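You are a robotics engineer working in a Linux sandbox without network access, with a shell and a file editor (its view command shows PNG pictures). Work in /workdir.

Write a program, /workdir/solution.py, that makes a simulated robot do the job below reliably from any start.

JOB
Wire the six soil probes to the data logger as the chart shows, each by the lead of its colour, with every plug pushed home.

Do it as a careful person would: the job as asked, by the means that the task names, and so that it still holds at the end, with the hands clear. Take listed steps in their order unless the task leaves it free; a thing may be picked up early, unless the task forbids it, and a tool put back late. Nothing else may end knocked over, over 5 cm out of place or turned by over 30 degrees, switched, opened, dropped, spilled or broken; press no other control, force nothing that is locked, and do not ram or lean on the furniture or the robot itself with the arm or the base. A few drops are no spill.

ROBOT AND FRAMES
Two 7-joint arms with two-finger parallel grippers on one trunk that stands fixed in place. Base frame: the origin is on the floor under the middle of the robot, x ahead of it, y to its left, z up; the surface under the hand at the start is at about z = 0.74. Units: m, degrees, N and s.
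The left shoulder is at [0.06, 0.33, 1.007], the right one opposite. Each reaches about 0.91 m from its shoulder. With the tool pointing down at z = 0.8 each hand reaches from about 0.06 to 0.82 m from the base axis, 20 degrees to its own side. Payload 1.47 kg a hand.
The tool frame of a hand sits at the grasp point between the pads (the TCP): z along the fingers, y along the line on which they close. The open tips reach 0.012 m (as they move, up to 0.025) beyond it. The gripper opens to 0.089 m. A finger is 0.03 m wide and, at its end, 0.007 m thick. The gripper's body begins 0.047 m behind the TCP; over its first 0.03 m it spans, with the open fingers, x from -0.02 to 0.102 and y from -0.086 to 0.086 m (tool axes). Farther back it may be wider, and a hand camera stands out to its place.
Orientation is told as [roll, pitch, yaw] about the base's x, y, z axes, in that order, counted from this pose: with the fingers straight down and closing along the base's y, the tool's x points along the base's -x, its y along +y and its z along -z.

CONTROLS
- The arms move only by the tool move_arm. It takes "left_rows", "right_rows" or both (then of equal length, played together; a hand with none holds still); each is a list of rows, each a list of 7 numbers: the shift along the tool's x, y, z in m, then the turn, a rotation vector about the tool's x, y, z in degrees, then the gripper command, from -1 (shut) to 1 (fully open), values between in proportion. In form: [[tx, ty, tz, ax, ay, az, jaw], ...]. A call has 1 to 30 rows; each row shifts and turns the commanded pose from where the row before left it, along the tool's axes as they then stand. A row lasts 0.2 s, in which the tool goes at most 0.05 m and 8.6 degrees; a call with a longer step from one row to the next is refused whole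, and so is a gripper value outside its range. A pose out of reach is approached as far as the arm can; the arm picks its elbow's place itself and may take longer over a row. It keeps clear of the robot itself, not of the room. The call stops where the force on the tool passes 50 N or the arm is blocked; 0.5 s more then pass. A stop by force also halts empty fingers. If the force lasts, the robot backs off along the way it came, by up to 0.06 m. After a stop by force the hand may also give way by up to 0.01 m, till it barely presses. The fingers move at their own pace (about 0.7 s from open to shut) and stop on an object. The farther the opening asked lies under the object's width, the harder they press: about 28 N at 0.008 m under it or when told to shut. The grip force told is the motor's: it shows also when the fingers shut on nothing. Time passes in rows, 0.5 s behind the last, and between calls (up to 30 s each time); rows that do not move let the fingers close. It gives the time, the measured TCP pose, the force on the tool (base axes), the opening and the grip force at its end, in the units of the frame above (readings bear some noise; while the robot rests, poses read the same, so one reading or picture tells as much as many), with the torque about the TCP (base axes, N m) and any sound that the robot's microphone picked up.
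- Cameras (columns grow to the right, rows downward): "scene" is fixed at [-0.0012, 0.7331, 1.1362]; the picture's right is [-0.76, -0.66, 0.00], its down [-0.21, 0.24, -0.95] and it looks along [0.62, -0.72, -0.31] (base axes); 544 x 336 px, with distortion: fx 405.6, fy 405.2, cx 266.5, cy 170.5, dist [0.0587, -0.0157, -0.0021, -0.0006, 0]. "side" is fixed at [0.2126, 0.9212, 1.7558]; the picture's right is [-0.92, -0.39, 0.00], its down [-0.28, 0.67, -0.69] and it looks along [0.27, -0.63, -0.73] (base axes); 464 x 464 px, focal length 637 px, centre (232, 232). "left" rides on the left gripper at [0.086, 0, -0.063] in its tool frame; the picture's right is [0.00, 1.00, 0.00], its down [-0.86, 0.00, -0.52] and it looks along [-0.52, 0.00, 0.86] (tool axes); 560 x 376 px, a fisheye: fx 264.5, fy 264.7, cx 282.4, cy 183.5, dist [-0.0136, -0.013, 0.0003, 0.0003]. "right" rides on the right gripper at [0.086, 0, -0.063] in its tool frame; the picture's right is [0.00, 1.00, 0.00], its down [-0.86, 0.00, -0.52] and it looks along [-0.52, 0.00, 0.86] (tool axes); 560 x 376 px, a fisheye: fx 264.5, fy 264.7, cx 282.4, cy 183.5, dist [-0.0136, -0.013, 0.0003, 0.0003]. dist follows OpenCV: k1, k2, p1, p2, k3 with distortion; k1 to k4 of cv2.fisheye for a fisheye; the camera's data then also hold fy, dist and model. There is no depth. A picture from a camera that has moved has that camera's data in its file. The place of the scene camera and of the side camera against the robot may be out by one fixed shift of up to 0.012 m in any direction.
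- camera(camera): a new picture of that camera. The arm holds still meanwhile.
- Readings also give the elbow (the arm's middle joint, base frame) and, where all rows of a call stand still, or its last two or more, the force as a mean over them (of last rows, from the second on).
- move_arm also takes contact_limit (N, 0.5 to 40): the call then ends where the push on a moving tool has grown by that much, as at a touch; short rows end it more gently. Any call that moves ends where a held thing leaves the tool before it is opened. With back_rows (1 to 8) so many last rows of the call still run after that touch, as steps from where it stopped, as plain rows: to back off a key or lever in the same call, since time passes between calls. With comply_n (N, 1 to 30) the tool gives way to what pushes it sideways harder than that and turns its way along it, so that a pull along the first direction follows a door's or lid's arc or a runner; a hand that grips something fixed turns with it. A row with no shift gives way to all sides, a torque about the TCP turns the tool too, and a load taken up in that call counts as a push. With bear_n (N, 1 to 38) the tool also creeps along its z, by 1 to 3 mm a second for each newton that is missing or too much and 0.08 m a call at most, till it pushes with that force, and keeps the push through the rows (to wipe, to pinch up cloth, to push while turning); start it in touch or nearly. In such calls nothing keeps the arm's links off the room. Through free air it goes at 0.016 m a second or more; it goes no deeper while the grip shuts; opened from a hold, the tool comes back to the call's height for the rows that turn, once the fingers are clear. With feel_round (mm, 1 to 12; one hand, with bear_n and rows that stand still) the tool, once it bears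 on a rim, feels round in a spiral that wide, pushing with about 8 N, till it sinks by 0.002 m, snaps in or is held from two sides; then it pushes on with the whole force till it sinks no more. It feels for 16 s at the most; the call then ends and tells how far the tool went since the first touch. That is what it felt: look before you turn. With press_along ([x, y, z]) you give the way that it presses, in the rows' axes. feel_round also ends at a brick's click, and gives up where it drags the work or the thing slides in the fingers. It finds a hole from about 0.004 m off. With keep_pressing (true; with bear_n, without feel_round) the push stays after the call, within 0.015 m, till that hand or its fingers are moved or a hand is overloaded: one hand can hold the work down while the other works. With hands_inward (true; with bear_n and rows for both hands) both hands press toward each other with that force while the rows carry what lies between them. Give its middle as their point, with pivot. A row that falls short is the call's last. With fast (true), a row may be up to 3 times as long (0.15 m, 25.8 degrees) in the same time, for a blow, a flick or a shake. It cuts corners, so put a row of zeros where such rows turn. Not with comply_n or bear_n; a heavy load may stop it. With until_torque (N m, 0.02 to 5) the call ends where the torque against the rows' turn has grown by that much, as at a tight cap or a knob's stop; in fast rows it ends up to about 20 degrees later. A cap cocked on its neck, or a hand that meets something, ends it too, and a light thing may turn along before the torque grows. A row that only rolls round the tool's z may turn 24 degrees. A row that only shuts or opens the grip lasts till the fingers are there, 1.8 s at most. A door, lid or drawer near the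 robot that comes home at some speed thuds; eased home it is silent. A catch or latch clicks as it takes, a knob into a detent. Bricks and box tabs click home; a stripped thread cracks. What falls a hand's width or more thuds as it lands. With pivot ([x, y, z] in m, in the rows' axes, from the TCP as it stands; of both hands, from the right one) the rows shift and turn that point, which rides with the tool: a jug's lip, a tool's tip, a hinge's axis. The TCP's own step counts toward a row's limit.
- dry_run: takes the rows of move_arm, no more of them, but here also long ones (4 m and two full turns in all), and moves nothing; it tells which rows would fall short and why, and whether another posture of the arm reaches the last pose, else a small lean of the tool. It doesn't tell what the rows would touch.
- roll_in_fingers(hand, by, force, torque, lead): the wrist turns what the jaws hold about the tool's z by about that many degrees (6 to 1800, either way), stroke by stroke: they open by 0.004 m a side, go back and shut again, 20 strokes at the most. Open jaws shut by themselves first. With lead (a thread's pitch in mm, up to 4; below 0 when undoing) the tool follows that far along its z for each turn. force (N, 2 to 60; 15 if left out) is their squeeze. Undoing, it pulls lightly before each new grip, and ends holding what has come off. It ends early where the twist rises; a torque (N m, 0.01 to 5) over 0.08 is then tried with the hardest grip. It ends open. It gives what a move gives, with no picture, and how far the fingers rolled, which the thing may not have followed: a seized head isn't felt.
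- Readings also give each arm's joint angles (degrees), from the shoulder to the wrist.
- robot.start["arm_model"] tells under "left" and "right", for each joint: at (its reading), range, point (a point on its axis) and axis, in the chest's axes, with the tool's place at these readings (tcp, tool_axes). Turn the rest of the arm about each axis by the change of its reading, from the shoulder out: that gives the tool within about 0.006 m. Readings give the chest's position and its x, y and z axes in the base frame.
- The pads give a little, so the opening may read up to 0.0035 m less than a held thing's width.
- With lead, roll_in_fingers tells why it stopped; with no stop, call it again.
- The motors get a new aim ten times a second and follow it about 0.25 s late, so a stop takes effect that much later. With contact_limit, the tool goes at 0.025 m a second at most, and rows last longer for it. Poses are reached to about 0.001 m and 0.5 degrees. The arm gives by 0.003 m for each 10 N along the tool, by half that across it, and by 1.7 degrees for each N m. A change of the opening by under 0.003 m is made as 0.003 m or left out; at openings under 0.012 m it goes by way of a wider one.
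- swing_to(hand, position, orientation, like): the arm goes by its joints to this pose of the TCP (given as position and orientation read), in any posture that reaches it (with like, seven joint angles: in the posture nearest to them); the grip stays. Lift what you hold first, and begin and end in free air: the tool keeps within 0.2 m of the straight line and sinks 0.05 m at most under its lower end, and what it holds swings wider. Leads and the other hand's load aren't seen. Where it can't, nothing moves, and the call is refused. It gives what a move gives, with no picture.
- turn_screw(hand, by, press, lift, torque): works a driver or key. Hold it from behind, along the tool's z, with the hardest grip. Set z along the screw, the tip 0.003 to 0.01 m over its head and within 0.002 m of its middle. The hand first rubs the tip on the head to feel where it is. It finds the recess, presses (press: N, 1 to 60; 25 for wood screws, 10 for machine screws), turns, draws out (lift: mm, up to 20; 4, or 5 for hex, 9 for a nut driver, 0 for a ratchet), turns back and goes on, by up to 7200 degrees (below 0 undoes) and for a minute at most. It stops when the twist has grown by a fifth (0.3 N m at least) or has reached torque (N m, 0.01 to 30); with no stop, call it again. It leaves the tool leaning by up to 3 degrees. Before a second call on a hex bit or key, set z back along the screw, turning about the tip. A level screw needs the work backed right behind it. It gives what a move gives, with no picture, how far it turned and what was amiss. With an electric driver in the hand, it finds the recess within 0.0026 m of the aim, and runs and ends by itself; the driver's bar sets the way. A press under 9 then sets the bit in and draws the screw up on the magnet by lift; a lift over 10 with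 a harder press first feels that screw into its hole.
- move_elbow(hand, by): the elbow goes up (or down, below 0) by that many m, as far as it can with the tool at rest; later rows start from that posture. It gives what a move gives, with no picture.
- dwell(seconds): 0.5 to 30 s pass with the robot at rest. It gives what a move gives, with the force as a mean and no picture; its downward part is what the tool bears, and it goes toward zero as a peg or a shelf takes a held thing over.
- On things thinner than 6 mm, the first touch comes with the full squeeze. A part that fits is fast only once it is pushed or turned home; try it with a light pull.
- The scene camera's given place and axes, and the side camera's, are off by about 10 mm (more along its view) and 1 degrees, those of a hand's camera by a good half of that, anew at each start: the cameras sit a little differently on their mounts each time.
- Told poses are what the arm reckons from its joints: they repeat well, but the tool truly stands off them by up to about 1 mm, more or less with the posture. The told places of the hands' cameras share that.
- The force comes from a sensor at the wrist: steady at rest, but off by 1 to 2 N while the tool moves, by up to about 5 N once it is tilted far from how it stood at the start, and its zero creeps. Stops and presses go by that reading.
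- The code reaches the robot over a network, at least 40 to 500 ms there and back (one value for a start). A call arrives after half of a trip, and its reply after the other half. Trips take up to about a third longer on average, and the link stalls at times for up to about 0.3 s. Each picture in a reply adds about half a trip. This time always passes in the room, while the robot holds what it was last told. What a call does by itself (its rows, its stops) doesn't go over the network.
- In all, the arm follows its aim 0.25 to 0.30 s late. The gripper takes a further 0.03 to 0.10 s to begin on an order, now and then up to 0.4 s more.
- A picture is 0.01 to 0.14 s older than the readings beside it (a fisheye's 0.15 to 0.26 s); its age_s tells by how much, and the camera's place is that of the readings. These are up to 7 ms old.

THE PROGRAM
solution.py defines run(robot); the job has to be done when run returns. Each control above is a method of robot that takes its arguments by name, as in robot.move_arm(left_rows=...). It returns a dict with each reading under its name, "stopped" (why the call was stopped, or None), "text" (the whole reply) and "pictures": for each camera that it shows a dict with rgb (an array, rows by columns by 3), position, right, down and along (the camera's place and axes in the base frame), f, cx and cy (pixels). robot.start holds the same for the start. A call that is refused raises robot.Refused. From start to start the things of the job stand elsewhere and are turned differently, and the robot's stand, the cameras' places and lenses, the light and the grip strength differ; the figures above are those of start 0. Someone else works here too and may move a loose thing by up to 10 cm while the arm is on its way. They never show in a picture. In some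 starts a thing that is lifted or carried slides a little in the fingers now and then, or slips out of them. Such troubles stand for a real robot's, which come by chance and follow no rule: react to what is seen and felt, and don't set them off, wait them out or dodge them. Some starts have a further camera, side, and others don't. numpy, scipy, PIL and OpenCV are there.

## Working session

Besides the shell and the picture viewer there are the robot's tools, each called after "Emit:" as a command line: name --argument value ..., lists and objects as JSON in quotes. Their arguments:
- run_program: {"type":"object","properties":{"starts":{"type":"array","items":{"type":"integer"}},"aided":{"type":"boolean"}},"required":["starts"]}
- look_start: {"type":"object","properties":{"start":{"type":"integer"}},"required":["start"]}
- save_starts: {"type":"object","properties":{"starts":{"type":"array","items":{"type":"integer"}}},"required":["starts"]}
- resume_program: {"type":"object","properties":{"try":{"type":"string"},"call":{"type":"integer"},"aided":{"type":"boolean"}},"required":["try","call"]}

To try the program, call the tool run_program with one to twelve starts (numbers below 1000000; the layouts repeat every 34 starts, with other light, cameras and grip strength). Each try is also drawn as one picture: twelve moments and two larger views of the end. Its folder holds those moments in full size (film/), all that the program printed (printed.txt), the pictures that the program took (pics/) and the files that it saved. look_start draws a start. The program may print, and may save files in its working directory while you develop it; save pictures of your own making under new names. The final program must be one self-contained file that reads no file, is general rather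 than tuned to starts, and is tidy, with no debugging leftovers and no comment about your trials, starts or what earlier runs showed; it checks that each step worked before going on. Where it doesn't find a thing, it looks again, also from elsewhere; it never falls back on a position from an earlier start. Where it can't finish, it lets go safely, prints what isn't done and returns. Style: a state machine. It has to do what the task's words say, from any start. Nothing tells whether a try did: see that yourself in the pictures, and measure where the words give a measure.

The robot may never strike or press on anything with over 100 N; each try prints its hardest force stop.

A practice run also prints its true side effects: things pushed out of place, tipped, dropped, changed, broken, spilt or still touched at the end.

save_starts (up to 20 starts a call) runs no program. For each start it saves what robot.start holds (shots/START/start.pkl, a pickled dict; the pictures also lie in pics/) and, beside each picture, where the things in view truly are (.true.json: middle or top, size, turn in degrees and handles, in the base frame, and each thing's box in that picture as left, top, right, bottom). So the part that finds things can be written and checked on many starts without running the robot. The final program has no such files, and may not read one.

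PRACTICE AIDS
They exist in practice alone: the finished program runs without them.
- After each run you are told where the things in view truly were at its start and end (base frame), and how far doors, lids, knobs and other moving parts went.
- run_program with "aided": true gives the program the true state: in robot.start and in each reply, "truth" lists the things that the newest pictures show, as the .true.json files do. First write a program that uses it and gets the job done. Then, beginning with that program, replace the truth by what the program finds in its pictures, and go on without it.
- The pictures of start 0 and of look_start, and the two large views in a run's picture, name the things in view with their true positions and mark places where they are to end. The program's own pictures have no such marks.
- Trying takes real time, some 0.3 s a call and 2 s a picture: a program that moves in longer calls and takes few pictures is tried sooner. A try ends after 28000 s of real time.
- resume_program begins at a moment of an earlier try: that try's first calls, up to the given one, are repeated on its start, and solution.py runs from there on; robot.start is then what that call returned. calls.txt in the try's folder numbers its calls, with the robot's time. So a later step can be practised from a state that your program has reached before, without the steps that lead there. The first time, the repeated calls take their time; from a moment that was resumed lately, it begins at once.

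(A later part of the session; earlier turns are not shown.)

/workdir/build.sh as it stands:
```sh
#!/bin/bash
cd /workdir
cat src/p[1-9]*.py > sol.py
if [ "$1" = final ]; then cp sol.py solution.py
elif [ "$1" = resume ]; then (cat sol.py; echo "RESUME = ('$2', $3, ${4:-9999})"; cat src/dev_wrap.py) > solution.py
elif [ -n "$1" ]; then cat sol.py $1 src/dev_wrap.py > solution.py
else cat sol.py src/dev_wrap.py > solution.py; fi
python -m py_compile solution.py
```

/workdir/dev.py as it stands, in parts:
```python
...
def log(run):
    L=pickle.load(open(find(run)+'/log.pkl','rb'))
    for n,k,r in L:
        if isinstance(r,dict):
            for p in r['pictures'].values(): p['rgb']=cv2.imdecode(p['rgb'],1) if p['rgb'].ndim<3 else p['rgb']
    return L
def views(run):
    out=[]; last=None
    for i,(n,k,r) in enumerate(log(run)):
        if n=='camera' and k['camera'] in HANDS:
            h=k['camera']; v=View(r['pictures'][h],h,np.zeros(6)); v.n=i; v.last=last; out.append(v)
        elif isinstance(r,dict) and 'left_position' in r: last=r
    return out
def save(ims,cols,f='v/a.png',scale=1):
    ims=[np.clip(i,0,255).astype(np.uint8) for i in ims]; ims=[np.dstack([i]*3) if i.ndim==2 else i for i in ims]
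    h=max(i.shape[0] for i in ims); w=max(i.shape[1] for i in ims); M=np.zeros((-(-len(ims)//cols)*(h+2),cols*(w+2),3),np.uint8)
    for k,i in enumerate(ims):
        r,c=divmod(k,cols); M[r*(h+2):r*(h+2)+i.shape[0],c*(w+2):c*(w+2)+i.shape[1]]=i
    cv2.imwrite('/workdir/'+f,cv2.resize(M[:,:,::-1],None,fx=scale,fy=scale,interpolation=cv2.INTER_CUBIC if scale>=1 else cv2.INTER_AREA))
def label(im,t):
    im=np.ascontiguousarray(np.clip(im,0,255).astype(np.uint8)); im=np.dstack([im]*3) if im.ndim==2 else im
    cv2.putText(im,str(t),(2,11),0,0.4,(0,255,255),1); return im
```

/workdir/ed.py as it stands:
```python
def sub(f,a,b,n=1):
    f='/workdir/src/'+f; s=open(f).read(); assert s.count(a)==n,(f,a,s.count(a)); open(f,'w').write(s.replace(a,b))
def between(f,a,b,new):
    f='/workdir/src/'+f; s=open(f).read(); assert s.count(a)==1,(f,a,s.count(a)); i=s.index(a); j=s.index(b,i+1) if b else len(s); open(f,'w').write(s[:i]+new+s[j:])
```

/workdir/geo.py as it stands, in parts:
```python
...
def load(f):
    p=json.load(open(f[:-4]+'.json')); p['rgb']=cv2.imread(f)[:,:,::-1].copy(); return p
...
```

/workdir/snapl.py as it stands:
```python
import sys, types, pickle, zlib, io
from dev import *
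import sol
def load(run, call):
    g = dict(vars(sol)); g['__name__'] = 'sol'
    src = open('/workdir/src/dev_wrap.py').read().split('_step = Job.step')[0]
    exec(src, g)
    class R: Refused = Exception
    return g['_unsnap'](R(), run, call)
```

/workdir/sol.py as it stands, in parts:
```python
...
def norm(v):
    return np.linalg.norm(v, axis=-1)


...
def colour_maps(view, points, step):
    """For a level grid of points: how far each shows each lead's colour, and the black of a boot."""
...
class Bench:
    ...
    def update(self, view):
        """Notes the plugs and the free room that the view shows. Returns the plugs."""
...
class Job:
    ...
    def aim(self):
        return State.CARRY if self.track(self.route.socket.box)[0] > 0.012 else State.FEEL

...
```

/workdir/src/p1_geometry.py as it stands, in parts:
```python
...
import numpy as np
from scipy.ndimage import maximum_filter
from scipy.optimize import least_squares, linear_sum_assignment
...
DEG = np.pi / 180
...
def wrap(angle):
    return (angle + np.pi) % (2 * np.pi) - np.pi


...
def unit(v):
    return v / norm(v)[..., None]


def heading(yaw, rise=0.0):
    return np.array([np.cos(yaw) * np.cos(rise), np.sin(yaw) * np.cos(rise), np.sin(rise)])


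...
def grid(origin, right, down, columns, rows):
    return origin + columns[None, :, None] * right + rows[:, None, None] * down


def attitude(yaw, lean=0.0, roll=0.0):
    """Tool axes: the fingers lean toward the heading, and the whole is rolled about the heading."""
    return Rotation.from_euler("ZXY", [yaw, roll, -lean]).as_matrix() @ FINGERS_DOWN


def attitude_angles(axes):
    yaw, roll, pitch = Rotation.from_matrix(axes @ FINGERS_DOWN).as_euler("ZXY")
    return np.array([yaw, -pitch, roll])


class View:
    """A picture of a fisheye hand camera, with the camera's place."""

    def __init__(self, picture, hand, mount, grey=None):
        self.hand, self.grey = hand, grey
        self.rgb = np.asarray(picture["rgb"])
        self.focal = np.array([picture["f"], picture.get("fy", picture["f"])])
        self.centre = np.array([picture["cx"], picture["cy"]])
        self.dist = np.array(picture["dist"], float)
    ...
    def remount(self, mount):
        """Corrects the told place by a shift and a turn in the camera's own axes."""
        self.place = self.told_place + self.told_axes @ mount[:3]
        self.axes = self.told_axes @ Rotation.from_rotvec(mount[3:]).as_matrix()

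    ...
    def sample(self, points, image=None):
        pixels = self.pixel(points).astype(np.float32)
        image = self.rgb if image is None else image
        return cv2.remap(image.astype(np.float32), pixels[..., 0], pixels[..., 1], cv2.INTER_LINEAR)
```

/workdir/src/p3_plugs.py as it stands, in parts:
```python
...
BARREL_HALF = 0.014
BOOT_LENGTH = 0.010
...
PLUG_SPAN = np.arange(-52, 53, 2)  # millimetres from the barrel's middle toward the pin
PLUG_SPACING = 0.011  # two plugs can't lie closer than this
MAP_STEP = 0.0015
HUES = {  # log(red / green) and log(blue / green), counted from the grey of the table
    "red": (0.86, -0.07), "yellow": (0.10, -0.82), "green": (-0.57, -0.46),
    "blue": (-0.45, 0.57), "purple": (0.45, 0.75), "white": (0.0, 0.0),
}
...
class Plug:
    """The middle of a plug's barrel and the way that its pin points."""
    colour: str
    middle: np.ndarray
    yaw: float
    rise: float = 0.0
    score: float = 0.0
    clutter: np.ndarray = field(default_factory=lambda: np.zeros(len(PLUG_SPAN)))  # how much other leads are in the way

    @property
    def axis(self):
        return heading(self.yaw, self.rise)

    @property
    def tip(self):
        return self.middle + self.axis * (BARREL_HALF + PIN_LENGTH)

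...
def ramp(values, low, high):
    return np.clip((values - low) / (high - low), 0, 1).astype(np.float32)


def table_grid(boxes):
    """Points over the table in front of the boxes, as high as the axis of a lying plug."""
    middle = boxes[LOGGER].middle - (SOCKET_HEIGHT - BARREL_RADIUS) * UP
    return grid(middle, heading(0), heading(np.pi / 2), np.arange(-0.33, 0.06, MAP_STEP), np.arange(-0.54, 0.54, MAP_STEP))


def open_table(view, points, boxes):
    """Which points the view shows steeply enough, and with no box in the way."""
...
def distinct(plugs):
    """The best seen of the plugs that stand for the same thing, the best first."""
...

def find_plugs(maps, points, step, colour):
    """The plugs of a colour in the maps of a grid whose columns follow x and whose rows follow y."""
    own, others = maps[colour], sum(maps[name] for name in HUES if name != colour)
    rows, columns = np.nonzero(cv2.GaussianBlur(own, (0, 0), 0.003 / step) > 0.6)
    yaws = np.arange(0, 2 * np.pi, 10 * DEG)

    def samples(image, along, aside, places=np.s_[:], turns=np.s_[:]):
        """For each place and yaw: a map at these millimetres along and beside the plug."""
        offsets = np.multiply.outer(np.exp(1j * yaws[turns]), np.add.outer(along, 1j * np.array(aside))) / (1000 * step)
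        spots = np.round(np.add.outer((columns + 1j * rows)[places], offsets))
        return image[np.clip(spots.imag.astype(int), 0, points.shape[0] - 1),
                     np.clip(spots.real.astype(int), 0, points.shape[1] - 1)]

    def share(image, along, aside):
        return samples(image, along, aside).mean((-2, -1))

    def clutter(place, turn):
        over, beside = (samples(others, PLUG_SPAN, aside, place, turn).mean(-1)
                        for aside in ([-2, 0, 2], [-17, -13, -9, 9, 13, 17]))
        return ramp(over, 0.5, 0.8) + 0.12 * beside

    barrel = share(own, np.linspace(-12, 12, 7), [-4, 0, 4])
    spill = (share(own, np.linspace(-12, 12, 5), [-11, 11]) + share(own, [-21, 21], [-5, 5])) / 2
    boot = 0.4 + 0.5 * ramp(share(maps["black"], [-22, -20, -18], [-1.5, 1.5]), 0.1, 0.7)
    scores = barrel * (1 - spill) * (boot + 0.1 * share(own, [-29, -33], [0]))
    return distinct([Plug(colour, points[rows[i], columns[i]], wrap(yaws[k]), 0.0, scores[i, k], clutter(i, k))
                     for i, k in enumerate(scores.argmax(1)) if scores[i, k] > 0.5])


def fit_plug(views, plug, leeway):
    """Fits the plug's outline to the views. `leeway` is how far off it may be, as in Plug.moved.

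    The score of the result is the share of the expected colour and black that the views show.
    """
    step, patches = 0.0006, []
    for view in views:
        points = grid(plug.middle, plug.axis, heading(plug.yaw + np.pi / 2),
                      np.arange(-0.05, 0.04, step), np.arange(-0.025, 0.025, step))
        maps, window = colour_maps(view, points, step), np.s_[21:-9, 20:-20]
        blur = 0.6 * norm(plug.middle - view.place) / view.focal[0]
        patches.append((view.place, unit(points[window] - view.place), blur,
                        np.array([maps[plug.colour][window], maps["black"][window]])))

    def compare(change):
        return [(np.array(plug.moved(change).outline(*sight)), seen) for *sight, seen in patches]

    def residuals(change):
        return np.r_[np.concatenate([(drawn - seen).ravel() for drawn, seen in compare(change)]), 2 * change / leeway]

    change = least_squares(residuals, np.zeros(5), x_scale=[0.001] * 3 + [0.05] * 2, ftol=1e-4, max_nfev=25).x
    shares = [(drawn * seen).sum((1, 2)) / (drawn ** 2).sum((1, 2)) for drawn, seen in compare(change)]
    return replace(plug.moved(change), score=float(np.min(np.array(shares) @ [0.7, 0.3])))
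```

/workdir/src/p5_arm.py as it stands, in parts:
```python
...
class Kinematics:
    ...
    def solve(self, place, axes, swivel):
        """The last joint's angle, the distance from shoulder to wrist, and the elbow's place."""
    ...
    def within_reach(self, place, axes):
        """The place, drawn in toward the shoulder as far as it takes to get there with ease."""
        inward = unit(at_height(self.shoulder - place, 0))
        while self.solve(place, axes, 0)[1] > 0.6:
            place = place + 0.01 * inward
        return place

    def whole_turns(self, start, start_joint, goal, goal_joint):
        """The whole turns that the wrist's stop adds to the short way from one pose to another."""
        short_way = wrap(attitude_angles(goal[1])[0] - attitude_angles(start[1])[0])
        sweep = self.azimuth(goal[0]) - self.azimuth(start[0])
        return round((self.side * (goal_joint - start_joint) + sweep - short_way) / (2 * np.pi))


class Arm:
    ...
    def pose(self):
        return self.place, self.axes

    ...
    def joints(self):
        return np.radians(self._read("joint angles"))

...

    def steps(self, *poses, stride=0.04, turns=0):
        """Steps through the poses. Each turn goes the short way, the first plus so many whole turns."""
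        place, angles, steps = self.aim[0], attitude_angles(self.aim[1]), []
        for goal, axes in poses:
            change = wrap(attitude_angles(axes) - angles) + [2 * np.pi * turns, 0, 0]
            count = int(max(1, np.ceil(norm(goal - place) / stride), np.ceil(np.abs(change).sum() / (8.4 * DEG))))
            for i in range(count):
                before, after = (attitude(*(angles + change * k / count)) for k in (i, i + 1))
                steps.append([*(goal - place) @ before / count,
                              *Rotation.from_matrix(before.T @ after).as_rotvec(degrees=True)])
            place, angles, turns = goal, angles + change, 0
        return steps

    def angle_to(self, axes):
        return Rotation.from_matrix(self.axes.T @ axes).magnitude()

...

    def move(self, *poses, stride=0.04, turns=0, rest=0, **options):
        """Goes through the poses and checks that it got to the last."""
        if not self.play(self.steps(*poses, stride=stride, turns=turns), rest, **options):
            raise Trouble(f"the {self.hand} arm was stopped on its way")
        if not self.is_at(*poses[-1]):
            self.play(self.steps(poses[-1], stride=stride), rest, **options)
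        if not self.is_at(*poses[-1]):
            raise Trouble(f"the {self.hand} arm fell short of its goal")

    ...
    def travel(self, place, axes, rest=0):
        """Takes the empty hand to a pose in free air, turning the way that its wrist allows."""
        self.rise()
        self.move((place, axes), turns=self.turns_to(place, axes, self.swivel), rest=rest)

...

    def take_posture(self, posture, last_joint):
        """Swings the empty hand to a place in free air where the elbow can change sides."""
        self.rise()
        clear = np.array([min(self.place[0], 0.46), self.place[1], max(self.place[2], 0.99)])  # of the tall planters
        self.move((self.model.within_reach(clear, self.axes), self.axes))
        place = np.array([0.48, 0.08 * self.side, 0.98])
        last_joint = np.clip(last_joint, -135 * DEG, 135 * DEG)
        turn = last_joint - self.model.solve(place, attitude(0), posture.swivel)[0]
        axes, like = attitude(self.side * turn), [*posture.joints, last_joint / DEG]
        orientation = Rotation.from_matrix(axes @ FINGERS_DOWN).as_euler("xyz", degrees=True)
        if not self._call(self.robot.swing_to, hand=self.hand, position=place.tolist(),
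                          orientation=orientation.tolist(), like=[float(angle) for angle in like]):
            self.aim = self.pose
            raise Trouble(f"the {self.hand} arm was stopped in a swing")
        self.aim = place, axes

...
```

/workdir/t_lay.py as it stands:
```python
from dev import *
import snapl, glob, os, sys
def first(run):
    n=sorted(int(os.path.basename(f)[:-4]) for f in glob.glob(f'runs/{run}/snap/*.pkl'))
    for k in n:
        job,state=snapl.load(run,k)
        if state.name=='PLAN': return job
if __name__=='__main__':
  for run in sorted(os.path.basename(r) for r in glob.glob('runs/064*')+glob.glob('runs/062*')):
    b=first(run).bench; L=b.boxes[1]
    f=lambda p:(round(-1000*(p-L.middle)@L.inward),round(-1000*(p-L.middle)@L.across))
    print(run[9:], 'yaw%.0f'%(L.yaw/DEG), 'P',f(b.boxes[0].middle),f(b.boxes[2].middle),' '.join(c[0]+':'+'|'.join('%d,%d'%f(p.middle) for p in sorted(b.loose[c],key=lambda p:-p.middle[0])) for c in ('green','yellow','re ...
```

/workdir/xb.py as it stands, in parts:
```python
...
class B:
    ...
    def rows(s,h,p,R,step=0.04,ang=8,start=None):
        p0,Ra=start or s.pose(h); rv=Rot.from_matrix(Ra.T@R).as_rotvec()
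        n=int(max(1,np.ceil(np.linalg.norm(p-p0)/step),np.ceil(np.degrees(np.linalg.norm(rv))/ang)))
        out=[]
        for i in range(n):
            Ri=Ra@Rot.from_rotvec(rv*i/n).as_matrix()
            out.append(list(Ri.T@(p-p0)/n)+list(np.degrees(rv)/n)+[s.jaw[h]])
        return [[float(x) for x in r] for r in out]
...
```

```bash
cd /workdir && ls runs/062_start25/snap | sort -n | head -5; ls runs/064_start1/snap | sort -n | head; sed -i 's/if state.name==.PLAN.: return job/if job.bench is not None: return job/' t_lay.py && python t_lay.py
```

```text
0.pkl
35.pkl
39.pkl
47.pkl
48.pkl
0.pkl
36.pkl
42.pkl
50.pkl
51.pkl
52.pkl
55.pkl
57.pkl
60.pkl
63.pkl
25 yaw-2 P (52, 259) (15, -271) g:53,123|92,120 y:170,19|209,16 r:213,155|249,156 p:46,-105|81,-99 w:42,-4|82,-9 b:213,-149|255,-152
29 yaw-1 P (-27, 278) (-2, -265) g:112,21|147,7 y:109,161|150,161 r:216,-2|257,9 p:29,-98|68,-98 w:117,-118|156,-121 b:200,-102|238,-96
36 yaw-4 P (4, 270) (-61, -266) g:41,72|74,66 y:149,8|185,1 r:209,148|248,168 p:42,-114|81,-114 w:81,-205|120,-204 b:198,-140|234,-133
1 yaw-0 P (-8, 273) (-6, -280) g:89,63|119,35 y:137,118|181,125 r:230,95|267,87 p:36,-83|73,-87 w:135,-38|172,-28 b:229,-39|265,-42
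10 yaw-3 P (4, 267) (-18, -273) g:53,75|90,66 y:192,4|226,-13 r:200,182|238,182 p:53,-105|87,-90 w:135,-96|175,-104 b:209,-180|246,-184
11 yaw-0 P (-2, 261) (14, -266) g:39,84|77,87 y:192,9|230,10 r:219,82|254,100 p:57,-141|96,-140 w:147,-149|183,-123 b:217,-150|273,-156
12 yaw-2 P (6, 273) (1, -273) g:64,79|101,84 y:145,39|181,22 r:224,132|260,119 p:46,-16|85,-25 w:119,-107|154,-118 b:195,-112|232,-115
13 yaw-3 P (10, 279) (-49, -270) g:78,-2|113,11 y:103,145|141,155 r:196,118|232,104 p:29,-122|66,-120 w:101,-152|138,-160 b:192,-33|227,-50
17 yaw3 P (-43, 263) (-15, -263) g:40,114|77,121 y:107,14|145,10 r:185,133|232,155 p:40,-99|79,-94 w:115,-125|154,-122 b:194,-131|229,-119
3 yaw-0 P (3, 266) (5, -264) g:38,70|75,61 y:122,74|177,68 r:189,201|222,183 p:51,-74|93,-82 w:124,-70|157,-64 b:182,-183|218,-199
4 yaw-4 P (35, 257) (-11, -277) g:63,104|99,104 y:124,8|159,20 r:218,26|255,36 p:40,-54|78,-51 w:103,-177|131,-161 b:204,-109|238,-119
5 yaw-0 P (17, 275) (1, -264) g:41,9|78,14 y:145,92|181,88 r:221,94|256,85 p:99,-58|133,-43 w:140,-150|171,-171 b:244,-29|282,-29
6 yaw0 P (-3, 266) (-9, -266) g:43,23|82,23 y:154,36|192,46 r:204,173|236,193 p:48,-69|80,-90 w:165,-69|197,-41 b:203,-154|257,-137
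7 yaw0 P (-12, 274) (-35, -280) g:25,14|64,15 y:114,12|144,37 r:169,143|206,142 p:14,-121|58,-124 w:114,-85|152,-88 b:195,-103|231,-115
8 yaw2 P (15, 269) (13, -272) g:73,58|111,66 y:135,176|177,167 r:215,131|253,135 p:77,-86|112,-100 w:161,-110|198,-111 b:160,37|192,17
```

```bash
cd /workdir && cat > t_haul.py <<'E'
from dev import *
import re,sys,os
for run in sorted(os.path.basename(r) for a in sys.argv[1:] for r in glob.glob('runs/'+a)):
    L=pickle.load(open(f'runs/{run}/log.pkl','rb')); st=None; S={}
    for l in open(f'runs/{run}/out.txt'):
        if l.startswith(' == '): st=l.split()[1]
        m=re.match(r'  #(\d+)',l)
        if m: S[int(m.group(1))]=st
    ends=[]
    for n,(name,k,r) in enumerate(L):
        if S.get(n) in('CARRY','PUT_DOWN') and name=='move_arm' and k.get('contact_limit',0)>=6:
            h='left' if 'left_rows' in k else 'right'
            F=np.array(r[h+'_contact_force']); P=np.array([x for x in L[:n] if isinstance(x[2],dict) and h+'_contact_force' in x[2]][-1][2][h+'_contact_force'])
            if r['stopped']: print(run[9:],n,S[n],'F',F,'before',P,r['stopped'][:110])
            else: ends.append(norm(F))
    print(run[9:],'ends',np.round(np.percentile(ends,[50,90,100]),1))
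E
python t_haul.py '064*' | cut -c1-200
```

```text
1 ends [0.7 1.  1. ]
10 ends [0.6 0.9 1. ]
11 ends [0.9 1.5 1.5]
12 ends [0.5 0.6 0.9]
13 226 PUT_DOWN F [ 3.   4.4 -1.4] before [2.3 2.7 1.4] stopped in row 4 (right hand): the force on the tool changed by as much as was asked; the commanded pose now l
13 259 PUT_DOWN F [ 3.3 -2.4 -1.9] before [-0.3 -0.3  1. ] stopped in row 7 (right hand): the force on the tool changed by as much as was asked; the commanded pose now l
13 ends [0.5 1.  1.2]
17 ends [0.6 1.5 4.8]
3 748 PUT_DOWN F [-0.9  1.1  0.2] before [-1.3  1.1  1.3] stopped in row 8 (left hand): the held thing left the tool; the commanded pose is now the measured one
3 ends [1.1 1.5 1.5]
4 50 CARRY F [-0.3  0.   0.2] before [-0.4 -0.4  0.6] stopped in row 9 (left hand): the held thing left the tool; the commanded pose is now the measured one
4 252 PUT_DOWN F [ 1.9 -3.1 -1.3] before [ 0.5 -0.5 11. ] stopped in row 7 (left hand): the force on the tool changed by as much as was asked; the commanded pose now li
4 267 PUT_DOWN F [ 2.9  0.7 -1.3] before [-0.1 -0.7 -0.2] stopped in row 9 (left hand): the force on the tool changed by as much as was asked; the commanded pose now li
4 ends [0.5 0.8 0.9]
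5 ends [0.4 0.8 0.8]
6 ends [0.9 1.2 1.3]
7 350 PUT_DOWN F [4.3 3.2 0. ] before [0.8 0.8 3.4] stopped in row 6 (right hand): the force on the tool changed by as much as was asked; the commanded pose now l
7 414 PUT_DOWN F [3.7 2.7 0.5] before [2.1 0.8 2.1] stopped in row 5 (right hand): the force on the tool changed by as much as was asked; the commanded pose now l
7 440 PUT_DOWN F [4.5 3.  0.6] before [2.1 0.2 3.6] stopped in row 7 (right hand): the force on the tool changed by as much as was asked; the commanded pose now l
7 ends [0.7 1.6 1.8]
8 51 CARRY F [0.3 0.7 0.8] before [0.2 0.2 0.9] stopped in row 20 (right hand): the held thing left the tool; the commanded pose is now the measured one
8 372 CARRY F [ 0.7 -5.4 -0.8] before [-0.9 -1.   0.7] stopped in row 14 (left hand): the force on the tool changed by as much as was asked; the commanded pose now l
8 ends [0.6 1.5 2. ]
```

```bash
cd /workdir && grep -n "SURVEY\|camera" runs/064_start3/out.txt | head -24 | tr '\n' ' ' | cut -c1-900; python - <<'E'
from dev import *
V=views('064_start3')
ims=[label(v.rgb[::-1,::-1][40:300,80:480],v.n) for v in V[:2]]+[label(v.rgb[::-1,::-1][40:300,80:480],v.n) for v in V if v.hand=='left'][:1]
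save(ims,3)
print([ (v.n,v.place) for v in V[:2]])
E
cat t14.py | head -30
```

```text
1: == SURVEY  (cpu 1) 6:  #5 camera right 8:  #7 camera right 10:  #9 camera right 12:  #11 camera right 14:  #13 camera right 16:  #15 camera right 18:  #17 camera right 20:  #19 camera right 27:  #26 camera left 29:  #28 camera left 31:  #30 camera left 33:  #32 camera left 35:  #34 camera left 37:  #36 camera left 39:  #38 camera left 40:SURVEY: the chart can't be read 43: == SURVEY  (cpu 8) 48:  #44 camera right 50:  #46 camera right 52:  #48 camera right 54:  #50 camera right 56:  #52 camera right 58:  #54 camera right 
[(5, array([0.3435, 0.0405, 0.9836])), (7, array([0.4012, 0.0071, 0.932 ]))]
from t12 import *
import sol
o=sol.linear_sum_assignment
def spy(t,**k):
    r,c=o(t,**k); u=t.copy(); u[r,c]=0; print('   ',t[r,c].round(2),(t[r,c]-u.max(1)).round(2)); return r,c
sol.linear_sum_assignment=spy
for run in ('014_start36','014_start25','014_start29','013_start32','013_start33'):
    V,boxes,P=setup(run); t=time.time()
    s=read_chart([V[0],V[1],V[7]],boxes); print(run,[len(chart_rows(v,boxes[1])) for v in (V[0],V[1],V[7])],s and [(k.box,k.number) for k in s],round(time.time()-t,1))
```

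View /workdir/v/a.png

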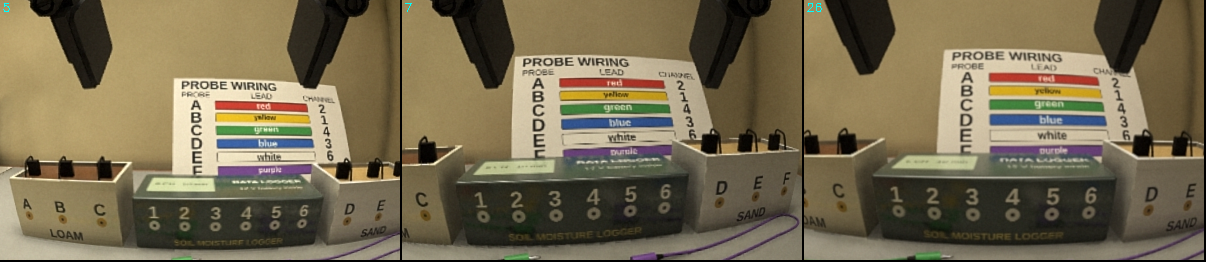

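```bash
cd /workdir && mkdir -p bak/c9 && cp src/*.py bak/c9/ && cat ed.py && python - <<'E'
from ed import *
f='src/p3_plugs.py'
sub(f,'''  # how much other leads are in the way
''','''  # how much leads are in the fingers' way
    tail: tuple = ()  # points along its lead, from the boot on
''')
sub(f,"np.arange(-0.33, 0.06, MAP_STEP)","np.arange(-0.36, 0.06, MAP_STEP)")
sub(f,'''def find_plugs(maps, points, step, colour):''','''def trace_lead(image, points, step, plug):
    """Points along a plug's lead, as far as the map of its colour shows it."""
    place, yaw, tail = plug.middle - (BARREL_HALF + BOOT_LENGTH) * plug.axis, plug.yaw, []
    for _ in range(20):
        yaws = yaw + np.arange(-35, 36, 5) * DEG
        probes = (place - points[0, 0] - np.multiply.outer(np.arange(0.004, 0.021, 0.002), [*map(heading, yaws)])) / step
        seen = map_coordinates(image, [probes[..., 1], probes[..., 0]], order=1).mean(0) * np.cos(yaws - yaw)
        if seen.max() < 0.25:
            break
        yaw = yaws[seen.argmax()]
        place = place - TAIL_STEP * heading(yaw)
        tail.append(place)
    return tuple(tail)


def find_plugs(maps, points, step, colour):''')
sub(f,'''MAP_STEP = 0.0015
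''','''MAP_STEP = 0.0015
TAIL_STEP = 0.009
''')
between(f,"    def clutter(place, turn):","    barrel = share(",'''    def clutter(place, turn):
        over = samples(others, PLUG_SPAN, [-2, 0, 2], place, turn).mean(-1)
        beside = [samples(image, PLUG_SPAN, np.r_[-18:1 - near:2, near:19:2], place, turn).max(-1)
                  for image, near in ((others, 8), (own, 14))]
        return ramp(over, 0.5, 0.8) + 0.2 * ramp(np.maximum(*beside), 0.4, 0.8)

''')
between(f,"    return distinct([Plug(colour, points","def fit_plug",'''    plugs = distinct([Plug(colour, points[rows[i], columns[i]], wrap(yaws[k]), 0.0, scores[i, k], clutter(i, k))
                      for i, k in enumerate(scores.argmax(1)) if scores[i, k] > 0.5])
    return [replace(plug, tail=trace_lead(own, points, step, plug)) for plug in plugs]


''')
sub('src/p1_geometry.py',"import maximum_filter","import map_coordinates, maximum_filter")

f='src/p5_arm.py'
between(f,"    def steps(self, *poses","    def angle_to",'''    def steps(self, *poses, stride=0.04):
        """Steps through the poses, each turn going the short way."""
        place, angles, steps = self.aim[0], attitude_angles(self.aim[1]), []
        for goal, axes in poses:
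            change = wrap(attitude_angles(axes) - angles)
            count = int(max(1, np.ceil(norm(goal - place) / stride), np.ceil(np.abs(change).sum() / (8.4 * DEG))))
            for i in range(count):
                before, after = (attitude(*(angles + change * k / count)) for k in (i, i + 1))
                steps.append([*(goal - place) @ before / count,
                              *Rotation.from_matrix(before.T @ after).as_rotvec(degrees=True)])
            place, angles = goal, angles + change
        return steps

''')
sub(f,"stride=0.04, turns=0, rest=0","stride=0.04, rest=0")
sub(f,"stride=stride, turns=turns)","stride=stride)")
between(f,"        self.move((place, axes), turns=self.turns_to","    def take_posture",'''        last_joint = self.model.solve(place, axes, self.swivel)[0]
        turns = self.model.whole_turns(self.pose, self.joints[6], (place, axes), last_joint)
        way = poses_between(self.pose, (place, axes), 8, turns)[1:-1]
        self.move(*[(self.model.within_reach(*pose), pose[1]) for pose in way], (place, axes), rest=rest)

''')
open('src/p1_geometry.py').read()
sub('src/p1_geometry.py','''class View:''','''def poses_between(start, goal, count, turns=0):
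    """Poses evenly spread from one to another. The yaw goes the short way, plus so many whole turns."""
    angles = attitude_angles(start[1])
    turn = wrap(attitude_angles(goal[1]) - angles) + [2 * np.pi * turns, 0, 0]
    return [(start[0] + share * (goal[0] - start[0]), attitude(*(angles + share * turn)))
            for share in np.linspace(0, 1, count)]


class View:''')
E
grep -n "def travel" -A8 src/p5_arm.py
```

```text
def sub(f,a,b,n=1):
    f='/workdir/src/'+f; s=open(f).read(); assert s.count(a)==n,(f,a,s.count(a)); open(f,'w').write(s.replace(a,b))
def between(f,a,b,new):
    f='/workdir/src/'+f; s=open(f).read(); assert s.count(a)==1,(f,a,s.count(a)); i=s.index(a); j=s.index(b,i+1) if b else len(s); open(f,'w').write(s[:i]+new+s[j:])
201:    def travel(self, place, axes, rest=0):
202-        """Takes the empty hand to a pose in free air, turning the way that its wrist allows."""
203-        self.rise()
204-        self.move((place, axes), turns=self.turns_to(place, axes, self.swivel), rest=rest)
205-
206-    def turns_to(self, place, axes, swivel):
207-        last_joint = self.model.solve(place, axes, swivel)[0]
208-        return self.model.whole_turns(self.pose, self.joints[6], (place, axes), last_joint)
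209-Traceback (most recent call last):
  File "<stdin>", line 3, in <module>
  File "/workdir/ed.py", line 2, in sub
    f='/workdir/src/'+f; s=open(f).read(); assert s.count(a)==n,(f,a,s.count(a)); open(f,'w').write(s.replace(a,b))
                           ~~~~^^^
FileNotFoundError: [Errno 2] No such file or directory: '/workdir/src/src/p3_plugs.py'
```

```bash
cd /workdir && sed -i "s|f='/workdir/src/'+f;|f='/workdir/src/'+f.replace('src/','');|" ed.py && ls -t /tmp/bash_jobs.$UID/ | head -3; d=/tmp/bash_jobs.$UID/$(ls -t /tmp/bash_jobs.$UID/ | sed -n 2p); ls $d
```

```text
42f1b68285db
42f1b68285db
```

```bash
cd /workdir && python - <<'E'
from ed import *
f='p3_plugs.py'
sub(f,'''  # how much other leads are in the way
''','''  # how much leads are in the fingers' way
    tail: tuple = ()  # points along its lead, from the boot on
''')
sub(f,"np.arange(-0.33, 0.06, MAP_STEP)","np.arange(-0.36, 0.06, MAP_STEP)")
sub(f,'''def find_plugs(maps, points, step, colour):''','''def trace_lead(image, points, step, plug):
    """Points along a plug's lead, as far as the map of its colour shows it."""
    place, yaw, tail = plug.middle - (BARREL_HALF + BOOT_LENGTH) * plug.axis, plug.yaw, []
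    for _ in range(20):
        yaws = yaw + np.arange(-35, 36, 5) * DEG
        probes = (place - points[0, 0] - np.multiply.outer(np.arange(0.004, 0.021, 0.002), [*map(heading, yaws)])) / step
        seen = map_coordinates(image, [probes[..., 1], probes[..., 0]], order=1).mean(0) * np.cos(yaws - yaw)
        if seen.max() < 0.25:
            break
        yaw = yaws[seen.argmax()]
        place = place - TAIL_STEP * heading(yaw)
        tail.append(place)
    return tuple(tail)


def find_plugs(maps, points, step, colour):''')
sub(f,'''MAP_STEP = 0.0015
''','''MAP_STEP = 0.0015
TAIL_STEP = 0.009
''')
between(f,"    def clutter(place, turn):","    barrel = share(",'''    def clutter(place, turn):
        over = samples(others, PLUG_SPAN, [-2, 0, 2], place, turn).mean(-1)
        beside = [samples(image, PLUG_SPAN, np.r_[-18:1 - near:2, near:19:2], place, turn).max(-1)
                  for image, near in ((others, 8), (own, 14))]
        return ramp(over, 0.5, 0.8) + 0.2 * ramp(np.maximum(*beside), 0.4, 0.8)

''')
between(f,"    return distinct([Plug(colour, points","def fit_plug",'''    plugs = distinct([Plug(colour, points[rows[i], columns[i]], wrap(yaws[k]), 0.0, scores[i, k], clutter(i, k))
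                      for i, k in enumerate(scores.argmax(1)) if scores[i, k] > 0.5])
    return [replace(plug, tail=trace_lead(own, points, step, plug)) for plug in plugs]


''')
sub('p1_geometry.py',"import maximum_filter","import map_coordinates, maximum_filter")
f='p5_arm.py'
between(f,"    def steps(self, *poses","    def angle_to",'''    def steps(self, *poses, stride=0.04):
        """Steps through the poses, each turn going the short way."""
        place, angles, steps = self.aim[0], attitude_angles(self.aim[1]), []
        for goal, axes in poses:
            change = wrap(attitude_angles(axes) - angles)
            count = int(max(1, np.ceil(norm(goal - place) / stride), np.ceil(np.abs(change).sum() / (8.4 * DEG))))
            for i in range(count):
                before, after = (attitude(*(angles + change * k / count)) for k in (i, i + 1))
                steps.append([*(goal - place) @ before / count,
                              *Rotation.from_matrix(before.T @ after).as_rotvec(degrees=True)])
            place, angles = goal, angles + change
        return steps

''')
sub(f,"stride=0.04, turns=0, rest=0","stride=0.04, rest=0")
sub(f,"stride=stride, turns=turns)","stride=stride)")
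between(f,"        self.move((place, axes), turns=self.turns_to","    def take_posture",'''        last_joint = self.model.solve(place, axes, self.swivel)[0]
        turns = self.model.whole_turns(self.pose, self.joints[6], (place, axes), last_joint)
        way = poses_between(self.pose, (place, axes), 7, turns)[1:-1]
        self.move(*[(self.model.within_reach(*pose), pose[1]) for pose in way], (place, axes), rest=rest)

''')
sub('p1_geometry.py','''class View:''','''def poses_between(start, goal, count, turns=0):
    """Poses evenly spread from one to another. The yaw goes the short way, plus so many whole turns."""
    angles = attitude_angles(start[1])
    turn = wrap(attitude_angles(goal[1]) - angles) + [2 * np.pi * turns, 0, 0]
    return [(start[0] + share * (goal[0] - start[0]), attitude(*(angles + share * turn)))
            for share in np.linspace(0, 1, count)]


class View:''')
E
./build.sh; cat > t_tail.py <<'E'
from t_lay import *
ims=[]
for run,ns in (('064_start7',None),('064_start13',None),('062_start29',None),('062_start25',None),('064_start17',None),('064_start4',None)):
    job=first(run); b=job.bench; b.points=table_grid(b.boxes); b.loose={c:[] for c in HUES}
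    V=views(run)[:15]
    for v in V:
        a=job.arms[v.hand]; v.remount(a.mount); v.grey=a.grey
    best=None
    for v in V[4:8]+V[11:15]: b.update(v)
    L=b.boxes[1].middle; st=0.0015
    pts=grid(np.array([L[0]+0.06,L[1]+0.42,b.points[0,0,2]]),np.array([0,-1.,0]),np.array([-1.,0,0]),np.arange(0,0.84,st),np.arange(0,0.38,st))
    W=[open_table(v,pts,b.boxes)&(np.log(v.sample(pts).max(2)+6)>v.grey.max()-0.8) for v in V[4:8]+V[11:15]]
    W=[w*unit(v.place-pts)[...,2] for w,v in zip(W,V[4:8]+V[11:15])]
    k=np.argmax(W,0); im=np.take_along_axis(np.array([v.sample(pts) for v in V[4:8]+V[11:15]]),k[None,...,None],0)[0]*(np.max(W,0)>0)[...,None]
    im=np.ascontiguousarray(im.astype(np.uint8)); px=lambda p:(int(round((pts[0,0,1]-p[1])/st)),int(round((pts[0,0,0]-p[0])/st)))
    for c in HUES:
        for p in b.loose[c]:
            for q in p.tail[::2]: cv2.circle(im,px(q),1,(0,0,0),-1)
    print(run,[(c[0],len(p.tail),round(p.clutter[np.abs(PLUG_SPAN+9)<20].max(),2)) for c in HUES for p in b.loose[c]])
    ims.append(label(im,run))
save(ims,2)
E
python t_tail.py | sed 's/np.float32//g; s/[(),'"'"']//g'
```

```text
064_start7 [r 20 0.0 r 20 0.0 y 20 0.0 y 20 0.0 g 11 0.2 g 20 0.2 b 1 0.0 b 11 0.2 p 3 0.0 p 4 0.2 w 4 0.0 w 5 0.0]
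064_start13 [r 20 0.05 r 20 0.0 y 16 0.2 y 12 0.0 g 11 0.09 g 20 0.15 b 8 0.0 b 10 0.02 p 2 0.2 p 3 0.2 w 4 0.2 w 6 0.0]
062_start29 [r 20 0.2 r 20 0.0 y 7 0.2 y 8 0.0 g 20 0.0 g 20 0.04 b 2 0.2 b 4 0.01 p 7 0.2 p 8 0.2 w 4 0.0 w 2 0.0]
062_start25 [r 20 0.2 r 20 0.2 y 20 0.01 y 20 0.0 g 20 0.2 g 20 0.2 b 12 0.0 b 20 0.2 p 2 0.2 p 3 0.2 w 12 0.0 w 20 0.0]
064_start17 [r 16 0.2 r 13 0.2 y 20 0.0 y 20 0.0 g 20 0.2 g 19 0.2 b 18 0.0 b 12 0.03 p 4 0.2 p 5 0.0 w 3 0.0 w 9 0.0]
064_start4 [r 20 0.2 r 20 0.2 y 18 0.0 y 20 0.0 g 13 0.2 g 0 0.2 b 2 0.04 b 1 0.2 p 9 0.11 p 10 0.0 w 14 0.18 w 15 0.0]
```

View /workdir/v/a.png

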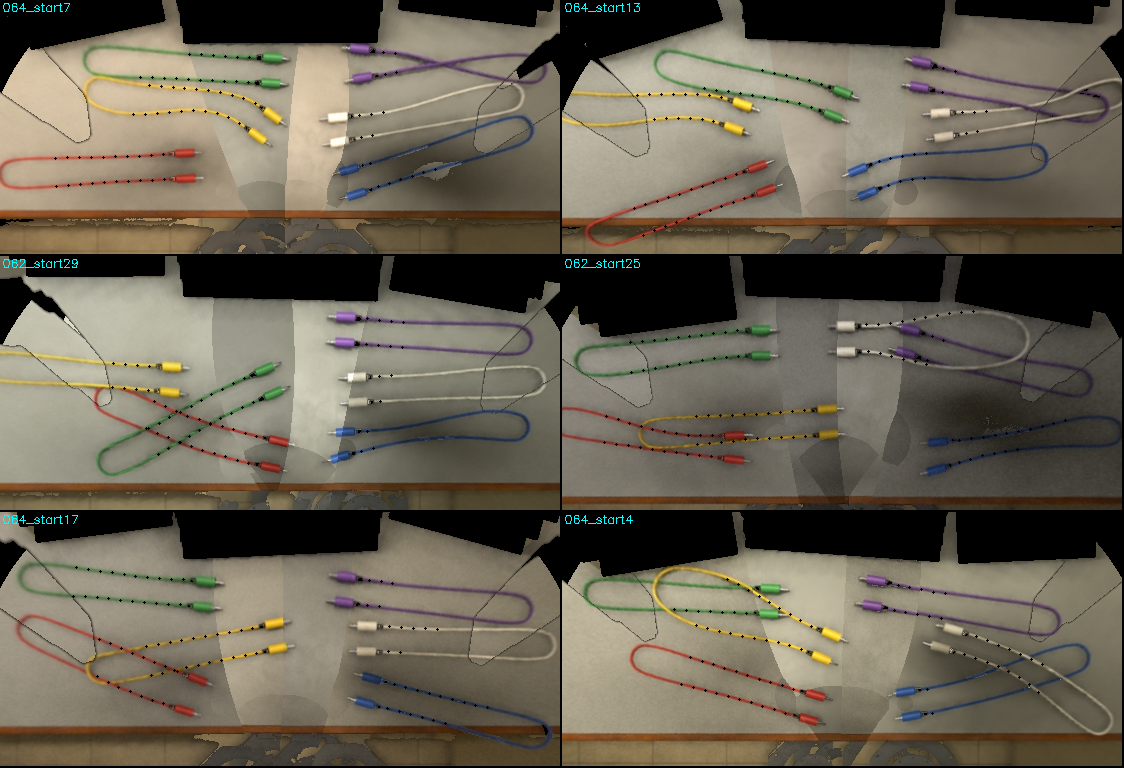

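```bash
cd /workdir && cat > t_cl.py <<'E'
from t_lay import *
import re
ims=[]
for run in ('062_start25','064_start17','064_start4','064_start3','064_start7'):
    job=first(run); b=job.bench; b.points=table_grid(b.boxes)
    txt=open(f'runs/{run}/out.txt').read(); V={v.n:v for v in views(run)}
    for n,c,x,y in re.findall(r'#(\d+) camera \w+\n == GRIP (\w+) \[ ?(\S+) +(\S+)',txt)[:16]:
        v=V[int(n)]; a=job.arms[v.hand]; v.remount(a.mount); v.grey=a.grey
        vis=open_table(v,b.points,b.boxes); maps={k:m*vis for k,m in colour_maps(v,b.points,MAP_STEP).items()}
        P=find_plugs(maps,b.points,MAP_STEP,c)
        if not P: continue
        p=min(P,key=lambda p:norm(p.middle[:2]-[float(x),float(y)]))
        g=grid(p.middle,p.axis,heading(p.yaw-np.pi/2),np.arange(-0.055,0.04,0.0008),np.arange(-0.028,0.028,0.0008))
        idx=(g-b.points[0,0])/MAP_STEP; W=sum(map_coordinates(maps[k],[idx[...,1],idx[...,0]],order=1) for k in HUES if k!=c)
        ims.append(np.vstack([label(v.sample(g),'%.2f'%p.clutter[np.abs(PLUG_SPAN+9)<20].max()),np.dstack([W*255]*3)[::2]]))
save(ims,12)
E
python t_cl.py
```

```text
(no output)
```

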